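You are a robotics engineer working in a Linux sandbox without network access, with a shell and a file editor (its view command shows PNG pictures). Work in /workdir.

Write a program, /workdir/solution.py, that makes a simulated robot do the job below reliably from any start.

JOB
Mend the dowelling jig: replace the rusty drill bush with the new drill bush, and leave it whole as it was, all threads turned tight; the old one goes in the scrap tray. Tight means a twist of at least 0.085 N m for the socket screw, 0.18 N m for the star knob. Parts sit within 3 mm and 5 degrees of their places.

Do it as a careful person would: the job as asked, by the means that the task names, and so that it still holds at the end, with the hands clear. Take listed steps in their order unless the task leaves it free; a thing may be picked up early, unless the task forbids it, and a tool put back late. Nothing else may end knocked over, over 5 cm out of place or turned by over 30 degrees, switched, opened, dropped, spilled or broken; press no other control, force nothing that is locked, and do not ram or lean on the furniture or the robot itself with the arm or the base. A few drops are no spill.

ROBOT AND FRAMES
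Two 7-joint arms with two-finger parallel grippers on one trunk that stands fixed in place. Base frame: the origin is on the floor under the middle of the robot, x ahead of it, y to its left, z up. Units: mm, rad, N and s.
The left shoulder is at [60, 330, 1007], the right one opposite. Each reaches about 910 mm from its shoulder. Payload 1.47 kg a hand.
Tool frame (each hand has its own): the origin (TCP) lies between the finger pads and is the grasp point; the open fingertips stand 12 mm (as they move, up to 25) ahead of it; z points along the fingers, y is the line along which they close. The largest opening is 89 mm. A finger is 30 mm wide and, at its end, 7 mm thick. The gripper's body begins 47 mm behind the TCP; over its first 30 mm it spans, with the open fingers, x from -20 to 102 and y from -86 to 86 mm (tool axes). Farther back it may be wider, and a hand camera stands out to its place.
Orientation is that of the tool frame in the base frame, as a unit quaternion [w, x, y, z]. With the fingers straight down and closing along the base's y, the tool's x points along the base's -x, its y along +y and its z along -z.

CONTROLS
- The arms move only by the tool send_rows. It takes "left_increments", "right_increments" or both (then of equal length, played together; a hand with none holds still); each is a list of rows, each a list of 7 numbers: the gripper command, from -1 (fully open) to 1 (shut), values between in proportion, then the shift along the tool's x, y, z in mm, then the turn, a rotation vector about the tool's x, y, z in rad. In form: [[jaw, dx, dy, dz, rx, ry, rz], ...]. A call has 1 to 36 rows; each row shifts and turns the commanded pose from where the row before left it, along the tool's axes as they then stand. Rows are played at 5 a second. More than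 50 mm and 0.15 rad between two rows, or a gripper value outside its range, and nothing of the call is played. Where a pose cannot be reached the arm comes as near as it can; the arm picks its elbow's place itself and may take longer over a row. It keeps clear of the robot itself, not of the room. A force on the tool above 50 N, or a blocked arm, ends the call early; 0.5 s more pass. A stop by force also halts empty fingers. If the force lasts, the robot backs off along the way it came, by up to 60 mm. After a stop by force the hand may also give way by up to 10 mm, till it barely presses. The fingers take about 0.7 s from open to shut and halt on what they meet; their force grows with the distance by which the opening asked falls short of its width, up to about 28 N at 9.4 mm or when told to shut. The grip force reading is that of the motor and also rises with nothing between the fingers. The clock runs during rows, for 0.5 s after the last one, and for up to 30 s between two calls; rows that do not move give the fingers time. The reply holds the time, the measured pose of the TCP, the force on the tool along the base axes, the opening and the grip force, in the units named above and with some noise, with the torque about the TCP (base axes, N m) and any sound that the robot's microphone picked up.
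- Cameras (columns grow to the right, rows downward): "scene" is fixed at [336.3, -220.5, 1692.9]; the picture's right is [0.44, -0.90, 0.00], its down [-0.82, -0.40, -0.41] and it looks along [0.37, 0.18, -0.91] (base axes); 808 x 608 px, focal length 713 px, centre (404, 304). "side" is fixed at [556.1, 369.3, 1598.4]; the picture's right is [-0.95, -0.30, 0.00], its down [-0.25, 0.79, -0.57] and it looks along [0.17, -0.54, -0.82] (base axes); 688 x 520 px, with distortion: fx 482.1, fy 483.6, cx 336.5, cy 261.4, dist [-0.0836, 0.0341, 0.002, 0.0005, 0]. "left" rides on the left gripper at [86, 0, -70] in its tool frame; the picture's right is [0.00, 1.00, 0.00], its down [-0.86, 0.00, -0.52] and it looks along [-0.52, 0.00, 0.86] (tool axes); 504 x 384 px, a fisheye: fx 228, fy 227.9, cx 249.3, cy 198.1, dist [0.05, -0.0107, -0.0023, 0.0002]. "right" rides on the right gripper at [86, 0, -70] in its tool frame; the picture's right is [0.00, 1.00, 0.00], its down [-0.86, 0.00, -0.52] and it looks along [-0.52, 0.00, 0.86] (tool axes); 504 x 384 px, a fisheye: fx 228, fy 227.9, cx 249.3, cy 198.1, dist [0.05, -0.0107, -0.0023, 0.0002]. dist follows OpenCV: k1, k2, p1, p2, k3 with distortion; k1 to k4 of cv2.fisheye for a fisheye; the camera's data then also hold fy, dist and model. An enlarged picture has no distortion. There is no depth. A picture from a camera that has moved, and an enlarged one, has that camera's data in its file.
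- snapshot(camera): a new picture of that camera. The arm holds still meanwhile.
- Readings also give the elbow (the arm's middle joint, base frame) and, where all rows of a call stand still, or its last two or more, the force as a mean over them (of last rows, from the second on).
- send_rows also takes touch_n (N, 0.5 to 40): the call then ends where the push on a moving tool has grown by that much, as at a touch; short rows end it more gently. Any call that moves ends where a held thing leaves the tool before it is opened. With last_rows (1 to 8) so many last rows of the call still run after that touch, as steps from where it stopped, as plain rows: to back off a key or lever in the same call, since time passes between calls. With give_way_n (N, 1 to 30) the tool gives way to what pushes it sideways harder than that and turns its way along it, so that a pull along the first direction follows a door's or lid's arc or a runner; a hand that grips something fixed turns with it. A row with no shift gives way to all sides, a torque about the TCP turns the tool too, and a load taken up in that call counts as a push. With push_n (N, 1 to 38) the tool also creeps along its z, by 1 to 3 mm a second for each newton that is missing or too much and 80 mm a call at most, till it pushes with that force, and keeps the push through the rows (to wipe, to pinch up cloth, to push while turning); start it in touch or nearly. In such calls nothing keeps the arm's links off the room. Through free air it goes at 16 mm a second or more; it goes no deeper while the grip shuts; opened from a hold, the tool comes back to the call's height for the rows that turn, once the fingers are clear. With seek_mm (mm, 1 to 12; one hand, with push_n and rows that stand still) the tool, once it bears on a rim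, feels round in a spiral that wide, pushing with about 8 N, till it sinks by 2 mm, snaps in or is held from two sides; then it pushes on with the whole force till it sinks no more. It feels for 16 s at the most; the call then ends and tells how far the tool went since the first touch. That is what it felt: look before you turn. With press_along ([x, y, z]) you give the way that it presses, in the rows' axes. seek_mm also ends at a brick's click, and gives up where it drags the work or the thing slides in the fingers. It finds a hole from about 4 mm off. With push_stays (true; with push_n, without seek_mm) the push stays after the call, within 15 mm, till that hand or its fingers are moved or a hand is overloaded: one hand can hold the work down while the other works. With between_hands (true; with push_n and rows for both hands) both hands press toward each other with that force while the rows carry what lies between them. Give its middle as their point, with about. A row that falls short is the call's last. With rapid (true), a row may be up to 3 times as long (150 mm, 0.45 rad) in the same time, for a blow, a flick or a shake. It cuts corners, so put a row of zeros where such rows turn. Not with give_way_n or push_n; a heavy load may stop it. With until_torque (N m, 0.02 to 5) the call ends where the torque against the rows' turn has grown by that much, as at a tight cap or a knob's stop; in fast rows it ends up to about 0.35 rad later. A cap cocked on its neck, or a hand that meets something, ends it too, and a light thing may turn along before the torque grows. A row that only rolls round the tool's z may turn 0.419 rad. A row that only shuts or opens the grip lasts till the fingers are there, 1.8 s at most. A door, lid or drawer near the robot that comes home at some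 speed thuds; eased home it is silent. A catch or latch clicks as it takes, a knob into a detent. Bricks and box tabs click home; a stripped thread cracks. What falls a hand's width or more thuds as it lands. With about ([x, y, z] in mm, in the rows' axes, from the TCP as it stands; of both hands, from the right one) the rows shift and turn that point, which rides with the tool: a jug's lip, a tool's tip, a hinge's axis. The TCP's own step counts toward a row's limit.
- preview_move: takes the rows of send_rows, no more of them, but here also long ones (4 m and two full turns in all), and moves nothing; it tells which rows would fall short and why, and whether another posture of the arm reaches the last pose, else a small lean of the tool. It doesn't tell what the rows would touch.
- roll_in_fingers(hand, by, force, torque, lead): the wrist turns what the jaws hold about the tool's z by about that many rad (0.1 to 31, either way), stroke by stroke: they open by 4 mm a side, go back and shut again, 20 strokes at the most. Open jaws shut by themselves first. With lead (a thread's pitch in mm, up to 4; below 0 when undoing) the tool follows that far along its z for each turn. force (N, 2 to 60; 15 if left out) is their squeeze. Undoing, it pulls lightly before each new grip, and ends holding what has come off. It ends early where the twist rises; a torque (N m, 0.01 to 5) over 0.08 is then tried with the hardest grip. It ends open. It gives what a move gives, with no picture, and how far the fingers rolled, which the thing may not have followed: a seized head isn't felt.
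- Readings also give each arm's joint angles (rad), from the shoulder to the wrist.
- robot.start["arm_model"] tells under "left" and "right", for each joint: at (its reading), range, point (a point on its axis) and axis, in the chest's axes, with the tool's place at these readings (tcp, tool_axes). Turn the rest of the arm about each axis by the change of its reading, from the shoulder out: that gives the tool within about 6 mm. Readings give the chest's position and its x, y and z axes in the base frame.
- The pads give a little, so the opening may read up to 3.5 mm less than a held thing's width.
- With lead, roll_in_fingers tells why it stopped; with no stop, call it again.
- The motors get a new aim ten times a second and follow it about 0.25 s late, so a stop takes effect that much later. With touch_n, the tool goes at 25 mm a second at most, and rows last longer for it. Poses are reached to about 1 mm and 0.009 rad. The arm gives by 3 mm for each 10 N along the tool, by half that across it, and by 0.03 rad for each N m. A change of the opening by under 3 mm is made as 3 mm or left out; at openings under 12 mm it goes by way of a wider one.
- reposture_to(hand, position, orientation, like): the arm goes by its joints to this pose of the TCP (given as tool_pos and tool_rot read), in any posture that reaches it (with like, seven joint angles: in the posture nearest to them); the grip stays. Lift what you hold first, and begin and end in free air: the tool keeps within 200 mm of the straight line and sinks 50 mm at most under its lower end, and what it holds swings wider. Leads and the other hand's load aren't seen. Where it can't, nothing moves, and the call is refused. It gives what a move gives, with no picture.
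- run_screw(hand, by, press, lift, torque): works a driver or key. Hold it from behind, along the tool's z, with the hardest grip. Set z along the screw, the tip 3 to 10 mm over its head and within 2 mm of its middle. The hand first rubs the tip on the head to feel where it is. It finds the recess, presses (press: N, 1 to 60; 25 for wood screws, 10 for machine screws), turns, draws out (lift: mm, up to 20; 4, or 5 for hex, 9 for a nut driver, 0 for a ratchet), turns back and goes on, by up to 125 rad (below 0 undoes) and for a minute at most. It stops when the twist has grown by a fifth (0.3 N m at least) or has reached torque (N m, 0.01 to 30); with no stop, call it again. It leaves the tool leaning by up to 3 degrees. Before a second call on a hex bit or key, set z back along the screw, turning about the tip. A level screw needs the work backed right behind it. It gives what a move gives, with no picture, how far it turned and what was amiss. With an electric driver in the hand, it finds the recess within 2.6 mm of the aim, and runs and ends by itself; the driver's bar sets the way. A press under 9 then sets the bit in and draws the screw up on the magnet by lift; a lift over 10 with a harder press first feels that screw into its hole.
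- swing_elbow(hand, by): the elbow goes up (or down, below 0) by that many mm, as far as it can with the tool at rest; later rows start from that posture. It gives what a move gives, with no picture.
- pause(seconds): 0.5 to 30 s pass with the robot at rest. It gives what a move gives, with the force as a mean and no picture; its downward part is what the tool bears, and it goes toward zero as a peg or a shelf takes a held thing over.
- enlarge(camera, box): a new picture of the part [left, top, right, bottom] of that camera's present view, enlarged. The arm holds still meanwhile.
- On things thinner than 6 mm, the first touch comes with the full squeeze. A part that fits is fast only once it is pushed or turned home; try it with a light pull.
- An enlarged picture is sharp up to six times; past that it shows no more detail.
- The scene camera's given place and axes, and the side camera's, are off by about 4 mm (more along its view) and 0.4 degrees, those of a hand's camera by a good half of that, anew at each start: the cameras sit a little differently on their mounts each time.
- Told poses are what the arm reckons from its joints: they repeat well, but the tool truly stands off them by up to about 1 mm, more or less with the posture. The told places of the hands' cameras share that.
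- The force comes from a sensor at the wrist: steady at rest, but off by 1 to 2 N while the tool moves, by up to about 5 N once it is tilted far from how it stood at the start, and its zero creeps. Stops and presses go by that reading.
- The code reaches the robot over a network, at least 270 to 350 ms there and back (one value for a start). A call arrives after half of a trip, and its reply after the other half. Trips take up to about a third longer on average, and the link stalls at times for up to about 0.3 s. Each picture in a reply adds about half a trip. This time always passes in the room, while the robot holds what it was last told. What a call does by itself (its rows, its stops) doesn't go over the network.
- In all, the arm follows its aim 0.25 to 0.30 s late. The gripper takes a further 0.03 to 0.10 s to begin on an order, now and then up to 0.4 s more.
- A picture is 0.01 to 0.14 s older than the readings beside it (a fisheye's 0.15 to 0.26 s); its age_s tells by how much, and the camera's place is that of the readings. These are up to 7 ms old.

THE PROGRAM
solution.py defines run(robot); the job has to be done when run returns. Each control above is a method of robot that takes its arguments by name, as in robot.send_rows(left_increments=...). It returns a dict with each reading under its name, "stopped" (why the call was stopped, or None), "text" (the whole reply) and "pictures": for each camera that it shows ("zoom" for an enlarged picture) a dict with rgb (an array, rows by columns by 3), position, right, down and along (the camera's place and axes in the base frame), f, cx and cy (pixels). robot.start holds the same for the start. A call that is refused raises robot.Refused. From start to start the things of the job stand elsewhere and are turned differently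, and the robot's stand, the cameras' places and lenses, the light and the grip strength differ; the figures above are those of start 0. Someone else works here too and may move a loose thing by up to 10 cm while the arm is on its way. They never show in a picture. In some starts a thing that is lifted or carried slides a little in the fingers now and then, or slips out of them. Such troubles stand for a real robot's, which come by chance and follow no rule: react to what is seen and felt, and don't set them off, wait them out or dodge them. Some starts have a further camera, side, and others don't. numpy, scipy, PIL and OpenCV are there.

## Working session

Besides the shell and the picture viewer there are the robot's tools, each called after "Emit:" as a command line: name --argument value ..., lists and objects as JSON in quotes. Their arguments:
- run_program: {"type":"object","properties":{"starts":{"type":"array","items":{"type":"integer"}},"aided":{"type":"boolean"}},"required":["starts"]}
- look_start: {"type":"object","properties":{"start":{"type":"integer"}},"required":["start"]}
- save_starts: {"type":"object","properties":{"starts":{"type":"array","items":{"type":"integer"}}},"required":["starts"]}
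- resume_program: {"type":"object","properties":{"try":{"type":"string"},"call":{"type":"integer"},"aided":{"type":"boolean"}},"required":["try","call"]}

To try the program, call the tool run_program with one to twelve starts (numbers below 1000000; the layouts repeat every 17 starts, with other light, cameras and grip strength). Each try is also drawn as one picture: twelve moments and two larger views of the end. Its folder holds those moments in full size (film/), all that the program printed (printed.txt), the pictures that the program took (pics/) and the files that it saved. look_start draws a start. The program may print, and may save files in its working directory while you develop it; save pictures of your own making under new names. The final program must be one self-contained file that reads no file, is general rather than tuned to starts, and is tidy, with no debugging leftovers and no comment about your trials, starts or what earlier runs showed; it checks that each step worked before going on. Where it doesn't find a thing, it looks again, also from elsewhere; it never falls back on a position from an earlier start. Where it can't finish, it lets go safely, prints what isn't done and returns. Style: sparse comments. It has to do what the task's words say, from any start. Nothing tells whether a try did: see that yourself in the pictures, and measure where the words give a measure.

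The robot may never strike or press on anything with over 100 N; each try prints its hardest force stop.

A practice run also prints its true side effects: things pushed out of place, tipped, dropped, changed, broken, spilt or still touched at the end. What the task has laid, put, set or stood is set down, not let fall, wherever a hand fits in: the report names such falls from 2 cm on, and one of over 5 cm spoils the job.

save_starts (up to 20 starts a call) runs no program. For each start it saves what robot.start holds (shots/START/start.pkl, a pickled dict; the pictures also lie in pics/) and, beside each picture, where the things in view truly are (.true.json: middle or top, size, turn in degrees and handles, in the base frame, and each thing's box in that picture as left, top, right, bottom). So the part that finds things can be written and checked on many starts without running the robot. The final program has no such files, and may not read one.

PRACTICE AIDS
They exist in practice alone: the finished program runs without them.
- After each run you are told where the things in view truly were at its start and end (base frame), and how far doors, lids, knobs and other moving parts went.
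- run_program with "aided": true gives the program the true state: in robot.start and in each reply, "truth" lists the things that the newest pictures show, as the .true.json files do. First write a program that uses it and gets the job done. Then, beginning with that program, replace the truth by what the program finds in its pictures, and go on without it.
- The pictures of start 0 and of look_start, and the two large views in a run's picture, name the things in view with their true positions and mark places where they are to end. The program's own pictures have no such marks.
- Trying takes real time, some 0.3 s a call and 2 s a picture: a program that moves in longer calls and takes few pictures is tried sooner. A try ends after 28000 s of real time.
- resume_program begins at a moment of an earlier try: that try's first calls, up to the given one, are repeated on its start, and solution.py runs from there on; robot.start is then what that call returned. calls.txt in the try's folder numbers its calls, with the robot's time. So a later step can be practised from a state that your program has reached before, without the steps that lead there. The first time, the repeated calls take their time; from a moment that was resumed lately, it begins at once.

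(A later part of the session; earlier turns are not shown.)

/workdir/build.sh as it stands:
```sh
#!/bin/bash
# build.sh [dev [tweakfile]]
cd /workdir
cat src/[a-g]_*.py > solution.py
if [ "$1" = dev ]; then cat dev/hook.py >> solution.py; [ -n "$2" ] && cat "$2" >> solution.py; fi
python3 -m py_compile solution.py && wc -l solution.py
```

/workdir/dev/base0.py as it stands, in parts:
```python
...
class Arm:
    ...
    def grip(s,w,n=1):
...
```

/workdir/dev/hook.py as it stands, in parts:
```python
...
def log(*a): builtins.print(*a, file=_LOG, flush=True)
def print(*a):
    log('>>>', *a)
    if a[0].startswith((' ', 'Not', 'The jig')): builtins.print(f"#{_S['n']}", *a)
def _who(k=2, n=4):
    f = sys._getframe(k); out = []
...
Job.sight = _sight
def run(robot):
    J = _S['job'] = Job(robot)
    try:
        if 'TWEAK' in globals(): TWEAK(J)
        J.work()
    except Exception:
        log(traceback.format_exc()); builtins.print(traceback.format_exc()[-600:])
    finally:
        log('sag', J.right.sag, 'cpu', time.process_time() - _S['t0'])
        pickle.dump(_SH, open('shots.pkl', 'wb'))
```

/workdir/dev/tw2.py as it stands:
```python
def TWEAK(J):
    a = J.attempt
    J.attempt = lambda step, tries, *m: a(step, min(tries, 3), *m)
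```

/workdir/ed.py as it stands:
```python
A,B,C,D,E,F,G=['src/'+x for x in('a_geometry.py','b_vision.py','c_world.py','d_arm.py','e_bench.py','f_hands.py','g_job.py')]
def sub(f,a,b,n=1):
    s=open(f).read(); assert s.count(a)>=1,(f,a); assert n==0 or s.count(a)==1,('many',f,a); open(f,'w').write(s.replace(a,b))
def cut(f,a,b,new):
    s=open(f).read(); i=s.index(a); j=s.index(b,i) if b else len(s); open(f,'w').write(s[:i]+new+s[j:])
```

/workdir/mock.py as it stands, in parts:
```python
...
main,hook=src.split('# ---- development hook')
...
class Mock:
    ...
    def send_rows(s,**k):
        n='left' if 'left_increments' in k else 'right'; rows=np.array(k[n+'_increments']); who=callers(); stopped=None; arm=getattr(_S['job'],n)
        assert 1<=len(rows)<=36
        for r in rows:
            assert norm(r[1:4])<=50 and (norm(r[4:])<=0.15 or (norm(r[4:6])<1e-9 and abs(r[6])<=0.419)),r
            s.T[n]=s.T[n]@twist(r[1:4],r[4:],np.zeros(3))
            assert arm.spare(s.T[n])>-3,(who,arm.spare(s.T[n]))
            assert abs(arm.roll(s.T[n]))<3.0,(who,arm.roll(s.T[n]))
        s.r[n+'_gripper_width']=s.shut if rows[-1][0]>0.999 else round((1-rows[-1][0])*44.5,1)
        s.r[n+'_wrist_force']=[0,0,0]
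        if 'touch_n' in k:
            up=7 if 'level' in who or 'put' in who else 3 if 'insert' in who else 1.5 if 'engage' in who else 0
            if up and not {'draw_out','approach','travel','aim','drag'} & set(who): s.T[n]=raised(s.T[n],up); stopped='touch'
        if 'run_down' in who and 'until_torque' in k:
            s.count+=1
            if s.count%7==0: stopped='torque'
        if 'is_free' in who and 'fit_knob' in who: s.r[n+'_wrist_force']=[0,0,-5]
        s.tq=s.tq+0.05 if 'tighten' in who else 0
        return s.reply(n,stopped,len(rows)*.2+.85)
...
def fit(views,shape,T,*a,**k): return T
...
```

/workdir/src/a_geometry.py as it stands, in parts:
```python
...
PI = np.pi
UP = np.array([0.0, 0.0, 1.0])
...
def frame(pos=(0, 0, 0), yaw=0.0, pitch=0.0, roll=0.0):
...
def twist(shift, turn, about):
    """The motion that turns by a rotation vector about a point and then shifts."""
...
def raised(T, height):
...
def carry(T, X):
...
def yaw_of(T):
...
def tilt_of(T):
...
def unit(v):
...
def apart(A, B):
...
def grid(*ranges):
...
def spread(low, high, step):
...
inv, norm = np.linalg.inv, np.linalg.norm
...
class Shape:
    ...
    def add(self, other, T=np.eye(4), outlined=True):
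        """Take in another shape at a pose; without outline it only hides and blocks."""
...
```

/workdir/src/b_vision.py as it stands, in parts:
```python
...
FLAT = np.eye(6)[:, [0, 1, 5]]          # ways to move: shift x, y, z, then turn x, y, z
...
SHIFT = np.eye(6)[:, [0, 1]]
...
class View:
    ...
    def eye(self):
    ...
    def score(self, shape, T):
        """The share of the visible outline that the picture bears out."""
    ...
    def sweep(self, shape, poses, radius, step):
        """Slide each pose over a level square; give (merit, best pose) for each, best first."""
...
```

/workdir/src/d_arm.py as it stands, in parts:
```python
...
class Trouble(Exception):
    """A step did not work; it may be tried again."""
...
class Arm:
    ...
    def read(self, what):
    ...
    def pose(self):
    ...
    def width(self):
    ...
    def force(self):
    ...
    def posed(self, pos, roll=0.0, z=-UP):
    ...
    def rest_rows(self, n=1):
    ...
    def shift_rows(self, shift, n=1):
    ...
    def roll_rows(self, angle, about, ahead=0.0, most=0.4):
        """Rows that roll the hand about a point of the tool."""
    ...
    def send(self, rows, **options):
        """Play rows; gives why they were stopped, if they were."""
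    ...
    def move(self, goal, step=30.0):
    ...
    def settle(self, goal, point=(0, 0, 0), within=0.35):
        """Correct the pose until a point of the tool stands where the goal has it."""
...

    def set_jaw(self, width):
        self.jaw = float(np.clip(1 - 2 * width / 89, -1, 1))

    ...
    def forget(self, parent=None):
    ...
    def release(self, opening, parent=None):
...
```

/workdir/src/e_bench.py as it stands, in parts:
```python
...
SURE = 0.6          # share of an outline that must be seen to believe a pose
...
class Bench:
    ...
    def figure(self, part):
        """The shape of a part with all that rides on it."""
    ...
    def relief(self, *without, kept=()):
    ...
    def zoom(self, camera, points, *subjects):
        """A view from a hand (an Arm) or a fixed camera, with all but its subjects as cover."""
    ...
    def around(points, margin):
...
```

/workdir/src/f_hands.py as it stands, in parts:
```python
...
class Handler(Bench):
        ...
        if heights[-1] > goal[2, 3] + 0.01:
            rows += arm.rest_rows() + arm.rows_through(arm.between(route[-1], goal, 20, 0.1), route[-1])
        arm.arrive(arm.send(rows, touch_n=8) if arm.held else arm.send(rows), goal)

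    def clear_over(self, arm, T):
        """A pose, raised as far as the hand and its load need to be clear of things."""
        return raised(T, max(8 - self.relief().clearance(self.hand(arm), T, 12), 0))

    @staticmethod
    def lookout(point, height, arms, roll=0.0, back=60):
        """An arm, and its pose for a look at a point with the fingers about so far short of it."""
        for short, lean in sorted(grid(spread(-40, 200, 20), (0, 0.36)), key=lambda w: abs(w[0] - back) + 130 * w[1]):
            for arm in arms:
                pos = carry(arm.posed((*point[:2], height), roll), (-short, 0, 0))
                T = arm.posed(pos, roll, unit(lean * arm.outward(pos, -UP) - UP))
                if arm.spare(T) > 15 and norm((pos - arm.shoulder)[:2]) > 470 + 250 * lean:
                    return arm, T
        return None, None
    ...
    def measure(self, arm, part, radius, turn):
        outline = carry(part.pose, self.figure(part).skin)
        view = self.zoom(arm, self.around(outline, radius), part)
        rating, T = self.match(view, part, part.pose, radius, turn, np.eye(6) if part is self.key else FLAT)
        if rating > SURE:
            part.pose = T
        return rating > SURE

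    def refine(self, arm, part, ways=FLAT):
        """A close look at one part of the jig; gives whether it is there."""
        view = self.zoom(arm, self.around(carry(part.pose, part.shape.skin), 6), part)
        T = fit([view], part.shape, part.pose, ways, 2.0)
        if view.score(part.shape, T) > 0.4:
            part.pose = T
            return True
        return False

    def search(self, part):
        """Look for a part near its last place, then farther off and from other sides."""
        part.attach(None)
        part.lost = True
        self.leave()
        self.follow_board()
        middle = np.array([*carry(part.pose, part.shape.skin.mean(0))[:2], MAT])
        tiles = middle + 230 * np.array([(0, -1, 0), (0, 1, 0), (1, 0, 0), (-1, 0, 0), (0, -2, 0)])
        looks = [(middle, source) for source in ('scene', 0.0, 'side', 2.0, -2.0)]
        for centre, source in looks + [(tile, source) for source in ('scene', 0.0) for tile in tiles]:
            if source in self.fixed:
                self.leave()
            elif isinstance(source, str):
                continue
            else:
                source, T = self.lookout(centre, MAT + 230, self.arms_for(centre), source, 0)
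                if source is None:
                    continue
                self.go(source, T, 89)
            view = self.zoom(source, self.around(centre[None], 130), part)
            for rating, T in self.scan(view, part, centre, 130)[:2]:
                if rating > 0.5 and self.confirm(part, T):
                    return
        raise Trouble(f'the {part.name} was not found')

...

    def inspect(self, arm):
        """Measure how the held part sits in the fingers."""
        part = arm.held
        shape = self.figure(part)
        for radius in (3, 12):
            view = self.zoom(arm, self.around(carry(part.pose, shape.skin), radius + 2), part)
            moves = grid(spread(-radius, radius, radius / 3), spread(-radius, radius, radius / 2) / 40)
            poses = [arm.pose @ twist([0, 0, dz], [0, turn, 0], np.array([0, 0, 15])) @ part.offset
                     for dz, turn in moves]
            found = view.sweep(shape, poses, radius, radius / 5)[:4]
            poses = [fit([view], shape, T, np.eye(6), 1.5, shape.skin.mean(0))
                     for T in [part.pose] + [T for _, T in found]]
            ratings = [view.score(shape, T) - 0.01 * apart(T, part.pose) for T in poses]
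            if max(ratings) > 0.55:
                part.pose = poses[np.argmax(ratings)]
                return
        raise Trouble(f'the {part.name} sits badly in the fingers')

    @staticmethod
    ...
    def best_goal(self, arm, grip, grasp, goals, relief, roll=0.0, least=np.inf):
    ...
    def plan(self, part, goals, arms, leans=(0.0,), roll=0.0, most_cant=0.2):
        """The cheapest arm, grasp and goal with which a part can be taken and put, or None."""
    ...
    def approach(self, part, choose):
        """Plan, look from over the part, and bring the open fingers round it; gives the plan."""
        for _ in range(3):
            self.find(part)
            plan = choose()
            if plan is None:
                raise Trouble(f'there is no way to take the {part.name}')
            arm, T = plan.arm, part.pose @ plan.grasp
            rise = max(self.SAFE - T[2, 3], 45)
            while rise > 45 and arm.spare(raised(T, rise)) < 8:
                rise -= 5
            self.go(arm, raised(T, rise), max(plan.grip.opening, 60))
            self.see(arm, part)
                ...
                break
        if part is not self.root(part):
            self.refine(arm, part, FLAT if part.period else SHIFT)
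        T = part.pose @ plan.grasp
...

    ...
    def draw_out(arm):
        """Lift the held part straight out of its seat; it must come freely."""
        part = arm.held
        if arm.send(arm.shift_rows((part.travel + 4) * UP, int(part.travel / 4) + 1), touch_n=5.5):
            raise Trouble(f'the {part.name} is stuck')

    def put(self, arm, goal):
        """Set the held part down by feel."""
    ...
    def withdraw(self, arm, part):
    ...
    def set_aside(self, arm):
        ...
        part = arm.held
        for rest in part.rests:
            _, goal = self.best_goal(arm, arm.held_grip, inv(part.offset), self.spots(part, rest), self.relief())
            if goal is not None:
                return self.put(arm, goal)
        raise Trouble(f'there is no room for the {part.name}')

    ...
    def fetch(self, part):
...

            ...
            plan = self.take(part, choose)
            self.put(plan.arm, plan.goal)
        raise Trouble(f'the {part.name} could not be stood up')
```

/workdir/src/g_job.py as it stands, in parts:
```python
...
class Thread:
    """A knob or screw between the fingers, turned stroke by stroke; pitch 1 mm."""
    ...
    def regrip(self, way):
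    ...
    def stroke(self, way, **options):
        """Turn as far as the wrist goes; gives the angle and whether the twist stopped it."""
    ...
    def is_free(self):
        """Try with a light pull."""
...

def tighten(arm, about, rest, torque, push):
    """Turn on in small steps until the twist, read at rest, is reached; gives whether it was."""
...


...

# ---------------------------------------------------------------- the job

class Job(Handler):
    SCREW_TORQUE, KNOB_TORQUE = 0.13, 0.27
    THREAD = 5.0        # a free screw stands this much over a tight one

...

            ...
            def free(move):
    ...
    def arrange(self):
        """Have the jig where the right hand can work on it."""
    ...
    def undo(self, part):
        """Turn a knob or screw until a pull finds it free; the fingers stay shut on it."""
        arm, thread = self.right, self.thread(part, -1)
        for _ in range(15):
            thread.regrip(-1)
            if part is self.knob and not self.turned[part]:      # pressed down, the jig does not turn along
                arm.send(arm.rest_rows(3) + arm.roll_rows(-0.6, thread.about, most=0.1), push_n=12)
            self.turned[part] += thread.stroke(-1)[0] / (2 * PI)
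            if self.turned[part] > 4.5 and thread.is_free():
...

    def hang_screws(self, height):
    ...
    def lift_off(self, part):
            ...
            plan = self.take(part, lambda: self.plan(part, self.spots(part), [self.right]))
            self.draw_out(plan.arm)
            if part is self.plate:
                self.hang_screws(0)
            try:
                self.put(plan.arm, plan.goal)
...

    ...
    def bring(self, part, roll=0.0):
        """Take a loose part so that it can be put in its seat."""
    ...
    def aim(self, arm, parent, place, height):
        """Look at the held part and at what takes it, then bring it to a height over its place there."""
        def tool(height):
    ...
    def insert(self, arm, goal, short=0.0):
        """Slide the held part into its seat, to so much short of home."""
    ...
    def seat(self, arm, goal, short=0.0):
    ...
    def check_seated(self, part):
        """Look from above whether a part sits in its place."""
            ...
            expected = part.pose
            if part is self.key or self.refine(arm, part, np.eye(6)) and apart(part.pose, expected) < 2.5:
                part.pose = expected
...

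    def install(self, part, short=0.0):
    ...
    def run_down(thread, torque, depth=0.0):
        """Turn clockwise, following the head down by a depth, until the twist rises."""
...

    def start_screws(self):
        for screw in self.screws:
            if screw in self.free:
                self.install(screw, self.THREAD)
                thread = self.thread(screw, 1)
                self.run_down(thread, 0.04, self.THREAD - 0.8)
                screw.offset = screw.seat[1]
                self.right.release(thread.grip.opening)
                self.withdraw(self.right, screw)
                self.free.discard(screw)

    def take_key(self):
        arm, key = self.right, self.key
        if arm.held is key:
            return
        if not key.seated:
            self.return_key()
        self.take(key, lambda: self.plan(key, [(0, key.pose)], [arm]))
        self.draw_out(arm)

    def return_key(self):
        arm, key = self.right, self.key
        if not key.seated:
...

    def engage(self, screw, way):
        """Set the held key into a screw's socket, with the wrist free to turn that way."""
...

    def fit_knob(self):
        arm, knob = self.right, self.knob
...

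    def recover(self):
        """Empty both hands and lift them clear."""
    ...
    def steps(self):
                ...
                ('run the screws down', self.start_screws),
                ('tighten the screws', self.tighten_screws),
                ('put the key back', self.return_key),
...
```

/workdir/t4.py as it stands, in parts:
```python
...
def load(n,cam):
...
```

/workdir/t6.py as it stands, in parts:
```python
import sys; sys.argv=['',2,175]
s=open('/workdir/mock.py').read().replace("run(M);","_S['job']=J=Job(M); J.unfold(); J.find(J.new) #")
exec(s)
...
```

```bash
cd /workdir && cat > /tmp/e.py <<'EOF'
exec(open('ed.py').read())
# press handling
sub(D,"""    def set_jaw(self, width):""","""    def ease(self):
        \"\"\"End a push.\"\"\"
        self.send(self.rest_rows(5), push_n=1)

    def set_jaw(self, width):""")
sub(G,"""            if part is self.knob and not self.turned[part]:      # pressed down, the jig does not turn along
                arm.send(arm.rest_rows(3) + arm.roll_rows(-0.6, thread.about, most=0.1), push_n=12)
""","")
sub(G,"""        arm, thread = self.right, self.thread(part, -1)
""","""        thread = self.thread(part, -1)
""")
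# inspect
cut(F,"    def inspect(self","    @staticmethod\n    def grasps",'''    def inspect(self, arm):
        """Measure how the held part sits in the fingers; it seldom slides along their width."""
        part, point = arm.held, arm.held_grip.point
        shape, turns = self.figure(part), np.kron(np.eye(2), arm.pose[:3, :3])
        for radius, ways in ((3, turns[:, 1:]), (12, turns[:, 1:]), (12, turns)):
            view = self.zoom(arm, self.around(carry(part.pose, shape.skin), radius + 2), part)
            moves = grid(spread(-radius, radius, radius / 3), spread(-radius, radius, radius / 2) / 40)
            poses = [arm.pose @ twist([0, 0, dz], [0, turn, 0], carry(part.offset, point)) @ part.offset
                     for dz, turn in moves]
            found = view.sweep(shape, poses, 1 if ways is not turns else radius, radius / 5)[:4]
            poses = [fit([view], shape, T, ways, 1.5, point) for T in [part.pose] + [T for _, T in found]]
            ratings = [view.score(shape, T) - 0.03 * norm(carry(T - part.pose, point)) ** 0.5 for T in poses]
            if max(ratings) > SURE:
                part.pose = poses[np.argmax(ratings)]
                return
        raise Trouble(f'the {part.name} sits badly in the fingers')

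''')
cut(F,"    def refine(self","    def search(self",'''    def refine(self, arm, part, ways=None, poses=None):
        """A close look at one part of the jig, from likely poses; gives whether it is there."""
        view = self.zoom(arm, self.around(carry(part.pose, part.shape.skin), 6), part)
        ways = FLAT if part.period else SHIFT
        poses = [part.pose]
        if part is self.plate and part.seated:       # loose, it may tip over the edges of the bushes' collars
            poses = [self.body.pose @ part.seat[1] @ frame(roll=-tip) for tip in (0, 0.05, 0.1)]
        T = max((fit([view], part.shape, T, ways, 2.0) for T in poses), key=lambda T: view.score(part.shape, T))
        if view.score(part.shape, T) > 0.4:
            part.pose = T
            return True
        return False

''')
sub(F,"def refine(self, arm, part, ways=None, poses=None):\n        \"\"\"A close look at one part of the jig, from likely poses;","def refine(self, arm, part):\n        \"\"\"A close look at one part of the jig;")
sub(F,"self.refine(arm, part, FLAT if part.period else SHIFT)","self.refine(arm, part)")
sub(F,"""        if rating > SURE:
            part.pose, part.lost = T, False
        return rating > SURE""","""        if rating > SURE + 0.1:
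            part.pose, part.lost = T, False
        return not part.lost""")
sub(F,"""        for rest in part.rests:
            _, goal = self.best_goal(arm, arm.held_grip, inv(part.offset), self.spots(part, rest), self.relief())
            if goal is not None:
                return self.put(arm, goal)
""","""        for height, rest in ((height, rest) for height in (0, 6) for rest in part.rests):
            spots = [(cost, raised(T, height)) for cost, T in self.spots(part, rest)]
            _, goal = self.best_goal(arm, arm.held_grip, inv(part.offset), spots, self.relief())
            if goal is not None:
                return self.put(arm, raised(goal, -height))
""")
sub(F,"""        \"\"\"Lift the held part straight out of its seat; it must come freely.\"\"\"
        part = arm.held
        if arm.send(arm.shift_rows((part.travel + 4) * UP, int(part.travel / 4) + 1), touch_n=5.5):
            raise Trouble(f'the {part.name} is stuck')""","""        \"\"\"Lift the held part straight out of its seat, easing it where it binds.\"\"\"
        part, top = arm.held, arm.pose[2, 3] + arm.held.travel + 4
        for _ in range(3):
            way = top - arm.pose[2, 3]
            if not arm.send(arm.shift_rows(way * UP, int(way / 4) + 1), touch_n=6):
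                return
            side = arm.force * [1, 1, 0]
            arm.send(arm.shift_rows(unit(side) * min(norm(side) / 3, 1)))
        raise Trouble(f'the {part.name} is stuck')""")
sub(G,"""            self.draw_out(plan.arm)
            if part is self.plate:
                self.hang_screws(0)
""","""            arm = plan.arm
            if tilt_of(part.pose) > 0.02:
                arm.move(frame(part.pose[:3, 3] + 0.5 * UP, yaw_of(part.pose)) @ inv(part.offset))
            self.draw_out(arm)
            if part is self.plate:
                self.hang_screws(0)
""")
sub(G,"self.put(plan.arm, plan.goal)\n            finally","self.put(arm, plan.goal)\n            finally")
sub(G,"self.refine(arm, part, np.eye(6)) and apart(part.pose, expected) < 2.5:","self.refine(arm, part) and apart(part.pose, expected) < 3 + (part in self.screws):")
# screws
cut(G,"def tighten(arm","# ---------------------------------------------------------------- the job",'''def tighten(arm, about, rest, torque):
    """Turn on in small steps until the twist, read at rest, is reached; gives whether it was."""
    for _ in range(40):
        lack = torque - (arm.torque - rest)
        if lack <= 0:
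            return True
        step = min(np.clip(1.5 * lack, 0.03, 0.25), arm.ROLL + 0.1 - arm.turn)
        if step < 0.02:
            break
        arm.send(arm.roll_rows(step, about, most=0.08))
    return False


def relax(arm, about, rest):
    """Turn back until the twist is gone."""
    for _ in range(8):
        if arm.torque - rest < 0.03:
            break
        arm.send(arm.roll_rows(-0.03, about))


class Socket:
    """The held key over a screw's socket, turned stroke by stroke."""
    OFFSETS = [(0, 0), (0.8, 0), (-0.8, 0), (0, 0.8), (0, -0.8), (1.6, 0), (-1.6, 0)]

    def __init__(self, arm, head):
        self.arm, self.tip, self.head, self.rest = arm, arm.held.offset[:3, 3], np.array(head), arm.torque
        self.hover(2.5, (0, 3.5))
        self.touch(6)
        self.head[2] = self.height

    @property
    def height(self):
        return carry(self.arm.pose, self.tip)[2]

    def hover(self, height, offset=(0, 0)):
        arm, key = self.arm, self.arm.held
        rise = self.head[2] + height - self.height
        if rise > 1:
            arm.send(arm.shift_rows(rise * UP, 2))
        goal = frame(self.head + height * UP, yaw_of(key.pose)) @ inv(key.offset)
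        arm.settle(goal @ frame((*offset, 0)), self.tip, 0.3)

    def touch(self, depth):
        way = self.height - self.head[2] + depth
        self.arm.send(self.arm.shift_rows(-way * UP, int(way / 1.5) + 1), touch_n=2.5)

    def enter(self, way):
        """Set the key in, with the wrist free to turn that way."""
        arm = self.arm
        self.hover(2.5)
        back = PI / 3 * np.trunc((-way * arm.ROLL - arm.turn) * 3 / PI)
        if back:
            arm.send(arm.roll_rows(back, self.tip))
        for offset in self.OFFSETS:
            self.hover(2, offset)
            self.rest, first = arm.torque, arm.turn
            self.touch(6)
            if self.height > self.head[2] - 2:
                arm.send(arm.roll_rows(1.1 * way, self.tip, most=0.07), push_n=3, until_torque=0.04)
            if self.height < self.head[2] - 2:
                self.head[:2] = carry(arm.pose, self.tip)[:2]
                return
            self.hover(2, offset)
            arm.send(arm.roll_rows(first - arm.turn, self.tip))
        raise Trouble('the key does not find the socket')

    def turn(self, angle):
        """Turn by an angle; clockwise, only until the twist rises. Gives whether it rose."""
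        arm, way = self.arm, np.sign(angle)
        while angle * way > 0.1:
            if self.height > self.head[2] - 2 or way * arm.turn > arm.ROLL - 0.4:
                self.enter(way)
            first, options = arm.turn, {'until_torque': 0.05} if way > 0 else {}
            step = way * min(abs(angle), arm.ROLL - way * first)
            stopped = arm.send(arm.roll_rows(step, self.tip, step / (2 * PI), 0.15), **options)
            angle -= arm.turn - first
            self.head[2] -= (arm.turn - first) / (2 * PI)
            if stopped:
                return True
        return False

    def tighten(self, torque):
        for _ in range(4):
            if self.turn(6 * PI) and tighten(self.arm, self.tip, self.rest, torque):
                return relax(self.arm, self.tip, self.rest)
            relax(self.arm, self.tip, self.rest)
        raise Trouble('a screw does not get tight')

    def leave(self):
        self.arm.send(self.arm.shift_rows(16 * UP, 5))


''')
cut(G,"    @staticmethod\n    def run_down(","    def take_key",'''    def start_screws(self):
        """Run both screws most of the way down; one alone would lever the plate up."""
        for screw in self.screws:
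            if screw in self.free:
                self.install(screw, self.THREAD)
                thread, turns = self.thread(screw, 1), 0.0
                for _ in range(12):
                    thread.regrip(1)
                    turned = thread.stroke(1, until_torque=0.05)[0] / (2 * PI)
                    if turns or not thread.is_free():
                        turns += turned
                        thread.centre[2] -= turned
                    if turns > 4:
                        break
                self.right.release(thread.grip.opening)
                self.withdraw(self.right, screw)
                if turns < 3:
                    raise Trouble('a screw does not run down')
                screw.offset = raised(screw.seat[1], self.THREAD + 0.5 - turns)
                self.free.discard(screw)

''')
cut(G,"    def engage(self","    def fit_knob",'''    def socket(self, screw, way):
        """Bring the key over a screw, with the wrist free to turn that way."""
        arm = self.right
        if not arm.held:
            self.arrange()
        self.take_key()
        head = carry(screw.pose, (0, 0, 26))
        yaw = yaw_of(arm.posed(head + 110 * UP, -1.9 * way) @ self.key.offset)
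        place = inv(self.body.pose) @ frame(head, yaw)
        self.aim(arm, self.body, place, 5)
        return Socket(arm, (self.body.pose @ place)[:3, 3])

    def crack(self, screw):
        """Loosen with the key a screw that the fingers could not turn."""
        socket = self.socket(screw, -1)
        socket.turn(-4)
        socket.leave()
        self.seized.discard(screw)
        self.turned[screw] = 0.6

    def level_plate(self):
        """Turn one screw down until it levers the plate against the other, then ease it off."""
        screw = self.screws[1]
        socket = self.socket(screw, 1)
        if not socket.turn(7 * PI):
            raise Trouble('a screw does not come down on the plate')
        socket.turn(-2.8)
        socket.leave()
        screw.offset = screw.seat[1]

    def tighten_screws(self):
        for screw in self.screws:
            if screw not in self.tight:
                socket = self.socket(screw, 1)
                socket.tighten(self.SCREW_TORQUE)
                socket.leave()
                screw.offset = screw.seat[1]
                self.tight.add(screw)

''')
cut(G,"    def fit_knob","    def recover(self",'''    def start_knob(self):
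        """Set the knob on the stud and turn it until a pull finds it held."""
        arm, knob = self.right, self.knob
        self.arrange()
        goal = self.bring(knob, -2.5)
        for _ in range(4):
            zero = arm.force[2]
            self.insert(arm, goal, knob.travel)
            thread = Thread(arm, knob, arm.held_grip)
            thread.zero = zero
            thread.stroke(1, push_n=3, until_torque=0.1)
            arm.ease()
            if not thread.is_free():
                arm.forget(self.body)
                knob.pose = frame((self.body.pose @ knob.seat[1])[:3, 3], yaw_of(knob.pose))
                thread.centre[2] = (knob.pose @ thread.grip.tool(0))[2, 3] + 1
                return thread
            arm.move(raised(arm.pose, 6))
        raise Trouble('the knob does not take the thread')

    def fit_knob(self):
        arm, knob = self.right, self.knob
        thread = self.thread(knob, 1) if knob.seated else self.start_knob()
        for _ in range(14):
            thread.regrip(1)
            if thread.stroke(1, until_torque=0.08)[1]:
                if arm.turn > 1.5:
                    thread.regrip(1)
                if tighten(arm, thread.about, thread.rest, self.KNOB_TORQUE):
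                    break
        else:
            raise Trouble('the knob does not get tight')
        relax(arm, thread.about, thread.rest)
        knob.pose = frame(knob.pose[:3, 3], yaw_of(arm.pose))
        arm.release(thread.grip.opening)
        self.withdraw(arm, knob)
        self.check_seated(knob)

''')
sub(G,"SCREW_TORQUE, KNOB_TORQUE = 0.13, 0.27","SCREW_TORQUE, KNOB_TORQUE = 0.13, 0.25")
sub(G,"""                ('tighten the screws', self.tighten_screws),""","""                ('level the plate', self.level_plate),
                ('tighten the screws', self.tighten_screws),""")
H='dev/hook.py'
sub(H,"""    log('>>>', *a)
""","""    log('>>>', *a)
    if not a[0].startswith((' ', 'Not', 'The jig')): _save(a[0])
""")
sub(H,"def run(robot):\n    J = _S['job'] = Job(robot)\n","""_STATES = {}
def _save(name):
    J = _S['job']; ix = lambda p: None if p is None else p.name if isinstance(p, Arm) else J.parts.index(p)
    st = J.link.robot.start
    start = {k: v for k, v in st.items() if k not in ('truth', 'text')}
    start['pictures'] = {c: dict(p, rgb=p['rgb'].shape) for c, p in st['pictures'].items()}
    _STATES[name] = pickle.dumps(dict(n=_S['n'], start=start, readings={k: v for k, v in J.link.readings.items() if k not in ('truth', 'text', 'pictures')},
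        parts=[(p.name, ix(p.parent), p.offset, p.lost, p.seat and (ix(p.seat[0]), p.seat[1])) for p in J.parts],
        arms=[(a.sag, a.mend, a.jaw, ix(a.held), a.held and a.held.grips.index(a.held_grip), a.held_width) for a in (J.right, J.left)],
        fixed=J.fixed, old=ix(J.old), home=J.home, turned={ix(p): v for p, v in J.turned.items()},
        sets={k: [ix(p) for p in getattr(J, k)] for k in ('free', 'tight', 'seized')}))
def _load(robot):
    import base64, zlib
    s = pickle.loads(zlib.decompress(base64.b64decode(STATE)))
    for p in s['start']['pictures'].values(): p['rgb'] = np.zeros(p['rgb'], np.uint8)
    class Proxy:
        start = s['start']
        def __getattr__(self, k): return getattr(robot, k)
    J = Job(Proxy()); J.link.readings = s['readings']; _S['n'] = s['n']
    at = lambda i: None if i is None else getattr(J, i) if isinstance(i, str) else J.parts[i]
    for p, (p.name, parent, p.offset, p.lost, seat) in zip(J.parts, s['parts']): p.parent, p.seat = at(parent), seat and [at(seat[0]), seat[1]]
    for a, (a.sag, a.mend, a.jaw, held, grip, a.held_width) in zip((J.right, J.left), s['arms']): a.held = at(held); a.held_grip = a.held and a.held.grips[grip]
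    J.fixed, J.old, J.home, J.turned = s['fixed'], at(s['old']), s['home'], {at(i): v for i, v in s['turned'].items()}
    for k, v in s['sets'].items(): setattr(J, k, {at(i) for i in v})
    steps = J.steps(); names = [n for n, _ in steps]; J.steps = lambda: steps[names.index(FIRST):]
    return J
def run(robot):
    J = _S['job'] = _load(robot) if 'STATE' in globals() else Job(robot)
""")
sub(H,"        pickle.dump(_SH, open('shots.pkl', 'wb'))","        pickle.dump(_SH, open('shots.pkl', 'wb')); pickle.dump(_STATES, open('states.pkl', 'wb'))")
EOF
python3 /tmp/e.py
cat > res.py <<'EOF'
# res.py RUN "step words" [tweak]  -> builds a resume solution
import sys,pickle,zlib,base64,os
S=pickle.load(open(f'runs/{sys.argv[1]}/states.pkl','rb')); name=[n for n in S if sys.argv[2] in n][0]
tw=open(sys.argv[3] if len(sys.argv)>3 else 'dev/tw2.py').read()
open('/tmp/res.py','w').write(f"STATE={base64.b64encode(zlib.compress(S[name]))!r}\nFIRST={name!r}\n"+tw)
os.system('./build.sh dev /tmp/res.py'); print(name,'call',pickle.loads(S[name])['n'])
EOF
python3 - <<'EOF'
exec(open('/workdir/ed.py').read())
M='/workdir/mock.py'
sub(M,"1.5 if 'engage' in who else 0","(6 if '__init__' in who else 2.3) if 'touch' in who else 0")
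sub(M,"if 'run_down' in who and 'until_torque' in k:","if ('turn' in who or 'fit_knob' in who and 'start_knob' not in who) and 'until_torque' in k:")
sub(M,"s.count%7==0","s.count%3==0")
sub(M,"if 'is_free' in who and 'fit_knob' in who:","if 'is_free' in who and ('fit_knob' in who or 'start_screws' in who):")
sub(M,"s.tq=s.tq+0.05 if 'tighten' in who else 0","s.tq=s.tq+0.05 if 'tighten' in who[:6] and 'turn' not in who and 'relax' not in who else 0")
EOF
./build.sh dev dev/tw2.py; python3 mock.py 0; grep -A60 ">>> level the plate" /tmp/mock0/log.txt | cut -c1-150
```

```text
2125 solution.py
#370   a screw does not get tight
#453   a screw does not get tight
#536   a screw does not get tight
#548 Not done: tighten the screws, put the key back, fit the stop bar, fit and tighten the knob, slide the jig back, take the hands away.
0 sim time 1359.4499999999957 calls 549
>>> level the plate
     plan hex key right w20 at [ 633. -350.  862.] slope 0 roll 1.54 -> [ 633. -350.  862.] slope 0 roll 1.54 0.1s
#277 608s r travel<go<approach<take x16  p[ 633. -350.  907.] tilt0.0 r 1.54 w60.0 F[0 0 0] Tz0 
#278 enlarge right [184, 145, 311, 272] _zoom<measure<see<approach
     match[51] hex key 0.90 moved 0.0 c[ 633. -350.  810.] yaw 90.0 tilt 0.0
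#279 609s r move<approach<take<take_key x1  p[ 633. -350.  896.] tilt0.0 r 1.54 w40.0 F[0 0 0] Tz0 
#280 612s r feel<approach<take<take_key x9 {'touch_n': 4.0} p[ 633. -350.  862.] tilt0.0 r 1.54 w40.0 F[0 0 0] Tz0 
#281 613s r shut<shut<take<take_key x1  p[ 633. -350.  862.] tilt0.0 r 1.54 w20 F[0 0 0] Tz0 
#282 616s r draw_out<take_key<socket<level_plate x12 {'touch_n': 6} p[ 633. -350.  907.] tilt0.0 r 1.54 w20 F[0 0 0] Tz0 
#283 623s r travel<go<aim<socket x31 {'touch_n': 8} p[ 686.3 -172.7  926.4] tilt0.0 r -1.94 w20 F[0 0 0] Tz0 
#284 enlarge right [151, 0, 334, 183] _zoom<measure<see<aim
     match[52] jig 0.90 moved 0.0 c[ 637.  -106.   782.5] yaw -43.0 tilt 0.0
#285 enlarge right [168, 166, 328, 326] _zoom<inspect<_inspect<aim
     inspect[53] hex key 0.90 off [  0.   0. 109.] moved [0. 0. 0.] turn [-0.  0. -0.] c[ 686.3 -172.7  874.4] yaw -54.9 tilt 0.0
#286 625s r travel<aim<socket<level_plate x1 {'touch_n': 8} p[ 671.8 -152.1  917.3] tilt0.0 r -1.90 w20 F[0 0 0] Tz0 
#287 627s r feel<aim<socket<level_plate x1 {'touch_n': 4.0} p[ 671.9 -152.2  914.3] tilt0.0 r -1.90 w20 F[0 0 0] Tz0 
#288 628s r settle<hover<__init__<socket x1  p[ 674.3 -150.5  912.2] tilt0.0 r -1.90 w20 F[0 0 0] Tz0 
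#289 629s r settle<hover<__init__<socket x1  p[ 674.7 -150.2  911.9] tilt0.0 r -1.90 w20 F[0 0 0] Tz0 
#290 631s r touch<__init__<socket<level_plate x6 {'touch_n': 2.5} p[ 674.7 -150.2  909.3] tilt0.0 r -1.90 w20 F[0 0 0] Tz0 touch
#291 632s r hover<enter<turn<level_plate x2  p[ 674.7 -150.2  911.8] tilt0.0 r -1.90 w20 F[0 0 0] Tz0 
#292 633s r settle<hover<enter<turn x1  p[ 672.3 -151.9  911.8] tilt0.0 r -1.90 w20 F[0 0 0] Tz0 
#293 634s r settle<hover<enter<turn x1  p[ 671.9 -152.2  911.8] tilt0.0 r -1.90 w20 F[0 0 0] Tz0 
#294 636s r touch<enter<turn<level_plate x6 {'touch_n': 2.5} p[ 671.9 -152.2  905.6] tilt0.0 r -1.90 w20 F[0 0 0] Tz0 touch
#295 643s r turn<level_plate<work<run x32 {'until_torque': 0.05} p[ 671.9 -152.2  904.8] tilt0.0 r 2.80 w20 F[0 0 0] Tz0 
#296 645s r hover<enter<turn<level_plate x2  p[ 671.9 -152.2  911.1] tilt0.0 r 2.80 w20 F[0 0 0] Tz0 
#297 648s r enter<turn<level_plate<work x14  p[ 671.9 -152.2  911.1] tilt0.0 r -2.44 w20 F[0 0 0] Tz0 
#298 650s r touch<enter<turn<level_plate x6 {'touch_n': 2.5} p[ 671.9 -152.2  904.8] tilt0.0 r -2.44 w20 F[0 0 0] Tz0 touch
#299 658s r turn<level_plate<work<run x35 {'until_torque': 0.05} p[ 671.9 -152.2  904. ] tilt0.0 r 2.80 w20 F[0 0 0] Tz0 
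#300 659s r hover<enter<turn<level_plate x2  p[ 671.9 -152.2  910.2] tilt0.0 r 2.80 w20 F[0 0 0] Tz0 
#301 663s r enter<turn<level_plate<work x14  p[ 671.9 -152.2  910.2] tilt0.0 r -2.44 w20 F[0 0 0] Tz0 
#302 665s r touch<enter<turn<level_plate x6 {'touch_n': 2.5} p[ 671.9 -152.2  904. ] tilt0.0 r -2.44 w20 F[0 0 0] Tz0 touch
#303 673s r turn<level_plate<work<run x35 {'until_torque': 0.05} p[ 671.9 -152.2  903.2] tilt0.0 r 2.80 w20 F[0 0 0] Tz0 torque
#304 678s r turn<level_plate<work<run x19  p[ 671.9 -152.2  903.7] tilt0.0 r -0.00 w20 F[0 0 0] Tz0 
#305 679s r leave<level_plate<work<run x5  p[ 671.9 -152.2  919.7] tilt0.0 r -0.00 w20 F[0 0 0] Tz0 
>>> tighten the screws
#306 683s r travel<go<aim<socket x16 {'touch_n': 8} p[606.1 -92.2 926.4] tilt0.0 r -1.94 w20 F[0 0 0] Tz0 
#307 enlarge right [186, 105, 331, 250] _zoom<measure<see<aim
     match[54] jig 0.90 moved 0.0 c[ 637.  -106.   782.5] yaw -43.0 tilt 0.0
#308 enlarge right [167, 166, 327, 326] _zoom<inspect<_inspect<aim
     inspect[55] hex key 0.90 off [  0.   0. 109.] moved [0. 0. 0.] turn [0. 0. 0.] c[606.1 -92.2 874.4] yaw -45.3 tilt 0.0
#309 686s r travel<aim<socket<tighten_screws x1 {'touch_n': 8} p[588.4 -74.4 917.5] tilt0.0 r -1.90 w20 F[0 0 0] Tz0 
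#310 687s r feel<aim<socket<tighten_screws x2 {'touch_n': 4.0} p[588.5 -74.5 914.5] tilt0.0 r -1.90 w20 F[0 0 0] Tz0 
#311 688s r settle<hover<__init__<socket x1  p[590.6 -72.3 912.3] tilt0.0 r -1.90 w20 F[0 0 0] Tz0 
#312 689s r settle<hover<__init__<socket x1  p[591.  -72.1 912.1] tilt0.0 r -1.90 w20 F[0 0 0] Tz0 
#313 691s r touch<__init__<socket<tighten_screws x6 {'touch_n': 2.5} p[591.  -72.1 909.4] tilt0.0 r -1.90 w20 F[0 0 0] Tz0 touch
#314 692s r hover<enter<turn<tighten x2  p[591.  -72.1 911.9] tilt0.0 r -1.90 w20 F[0 0 0] Tz0 
#315 693s r settle<hover<enter<turn x1  p[588.8 -74.  911.9] tilt0.0 r -1.90 w20 F[0 0 0] Tz0 
#316 694s r settle<hover<enter<turn x1  p[588.6 -74.4 911.9] tilt0.0 r -1.90 w20 F[0 0 0] Tz0 
#317 697s r touch<enter<turn<tighten x6 {'touch_n': 2.5} p[588.6 -74.4 905.7] tilt0.0 r -1.90 w20 F[0 0 0] Tz0 touch
#318 704s r turn<tighten<tighten_screws<work x32 {'until_torque': 0.05} p[588.6 -74.4 905. ] tilt0.0 r 2.80 w20 F[0 0 0] Tz0 
#319 705s r hover<enter<turn<tighten x2  p[588.6 -74.4 911.1] tilt0.0 r 2.80 w20 F[0 0 0] Tz0 
#320 709s r enter<turn<tighten<tighten_screws x14  p[588.6 -74.4 911.1] tilt0.0 r -2.44 w20 F[0 0 0] Tz0 
#321 711s r touch<enter<turn<tighten x6 {'touch_n': 2.5} p[588.6 -74.4 905. ] tilt0.0 r -2.44 w20 F[0 0 0] Tz0 touch
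#322 719s r turn<tighten<tighten_screws<work x35 {'until_torque': 0.05} p[588.6 -74.4 904.2] tilt0.0 r 2.80 w20 F[0 0 0] Tz0 
#323 720s r hover<enter<turn<tighten x2  p[588.6 -74.4 910.3] tilt0.0 r 2.80 w20 F[0 0 0] Tz0 
#324 723s r enter<turn<tighten<tighten_screws x14  p[588.6 -74.4 910.3] tilt0.0 r -2.44 w20 F[0 0 0] Tz0 
#325 726s r touch<enter<turn<tighten x6 {'touch_n': 2.5} p[588.6 -74.4 904.1] tilt0.0 r -2.44 w20 F[0 0 0] Tz0 touch
#326 733s r turn<tighten<tighten_screws<work x35 {'until_torque': 0.05} p[588.6 -74.4 903.3] tilt0.0 r 2.80 w20 F[0 0 0] Tz0 torque
#327 735s r tighten<tighten<tighten_screws<work x2  p[588.6 -74.4 903.3] tilt0.0 r 2.90 w20 F[0 0 0] Tz0.05 
#328 736s r relax<tighten<tighten_screws<work x1  p[588.6 -74.4 903.3] tilt0.0 r 2.87 w20 F[0 0 0] Tz0 
#329 737s r hover<enter<turn<tighten x2  p[588.6 -74.4 909.4] tilt0.0 r 2.87 w20 F[0 0 0] Tz0 
```

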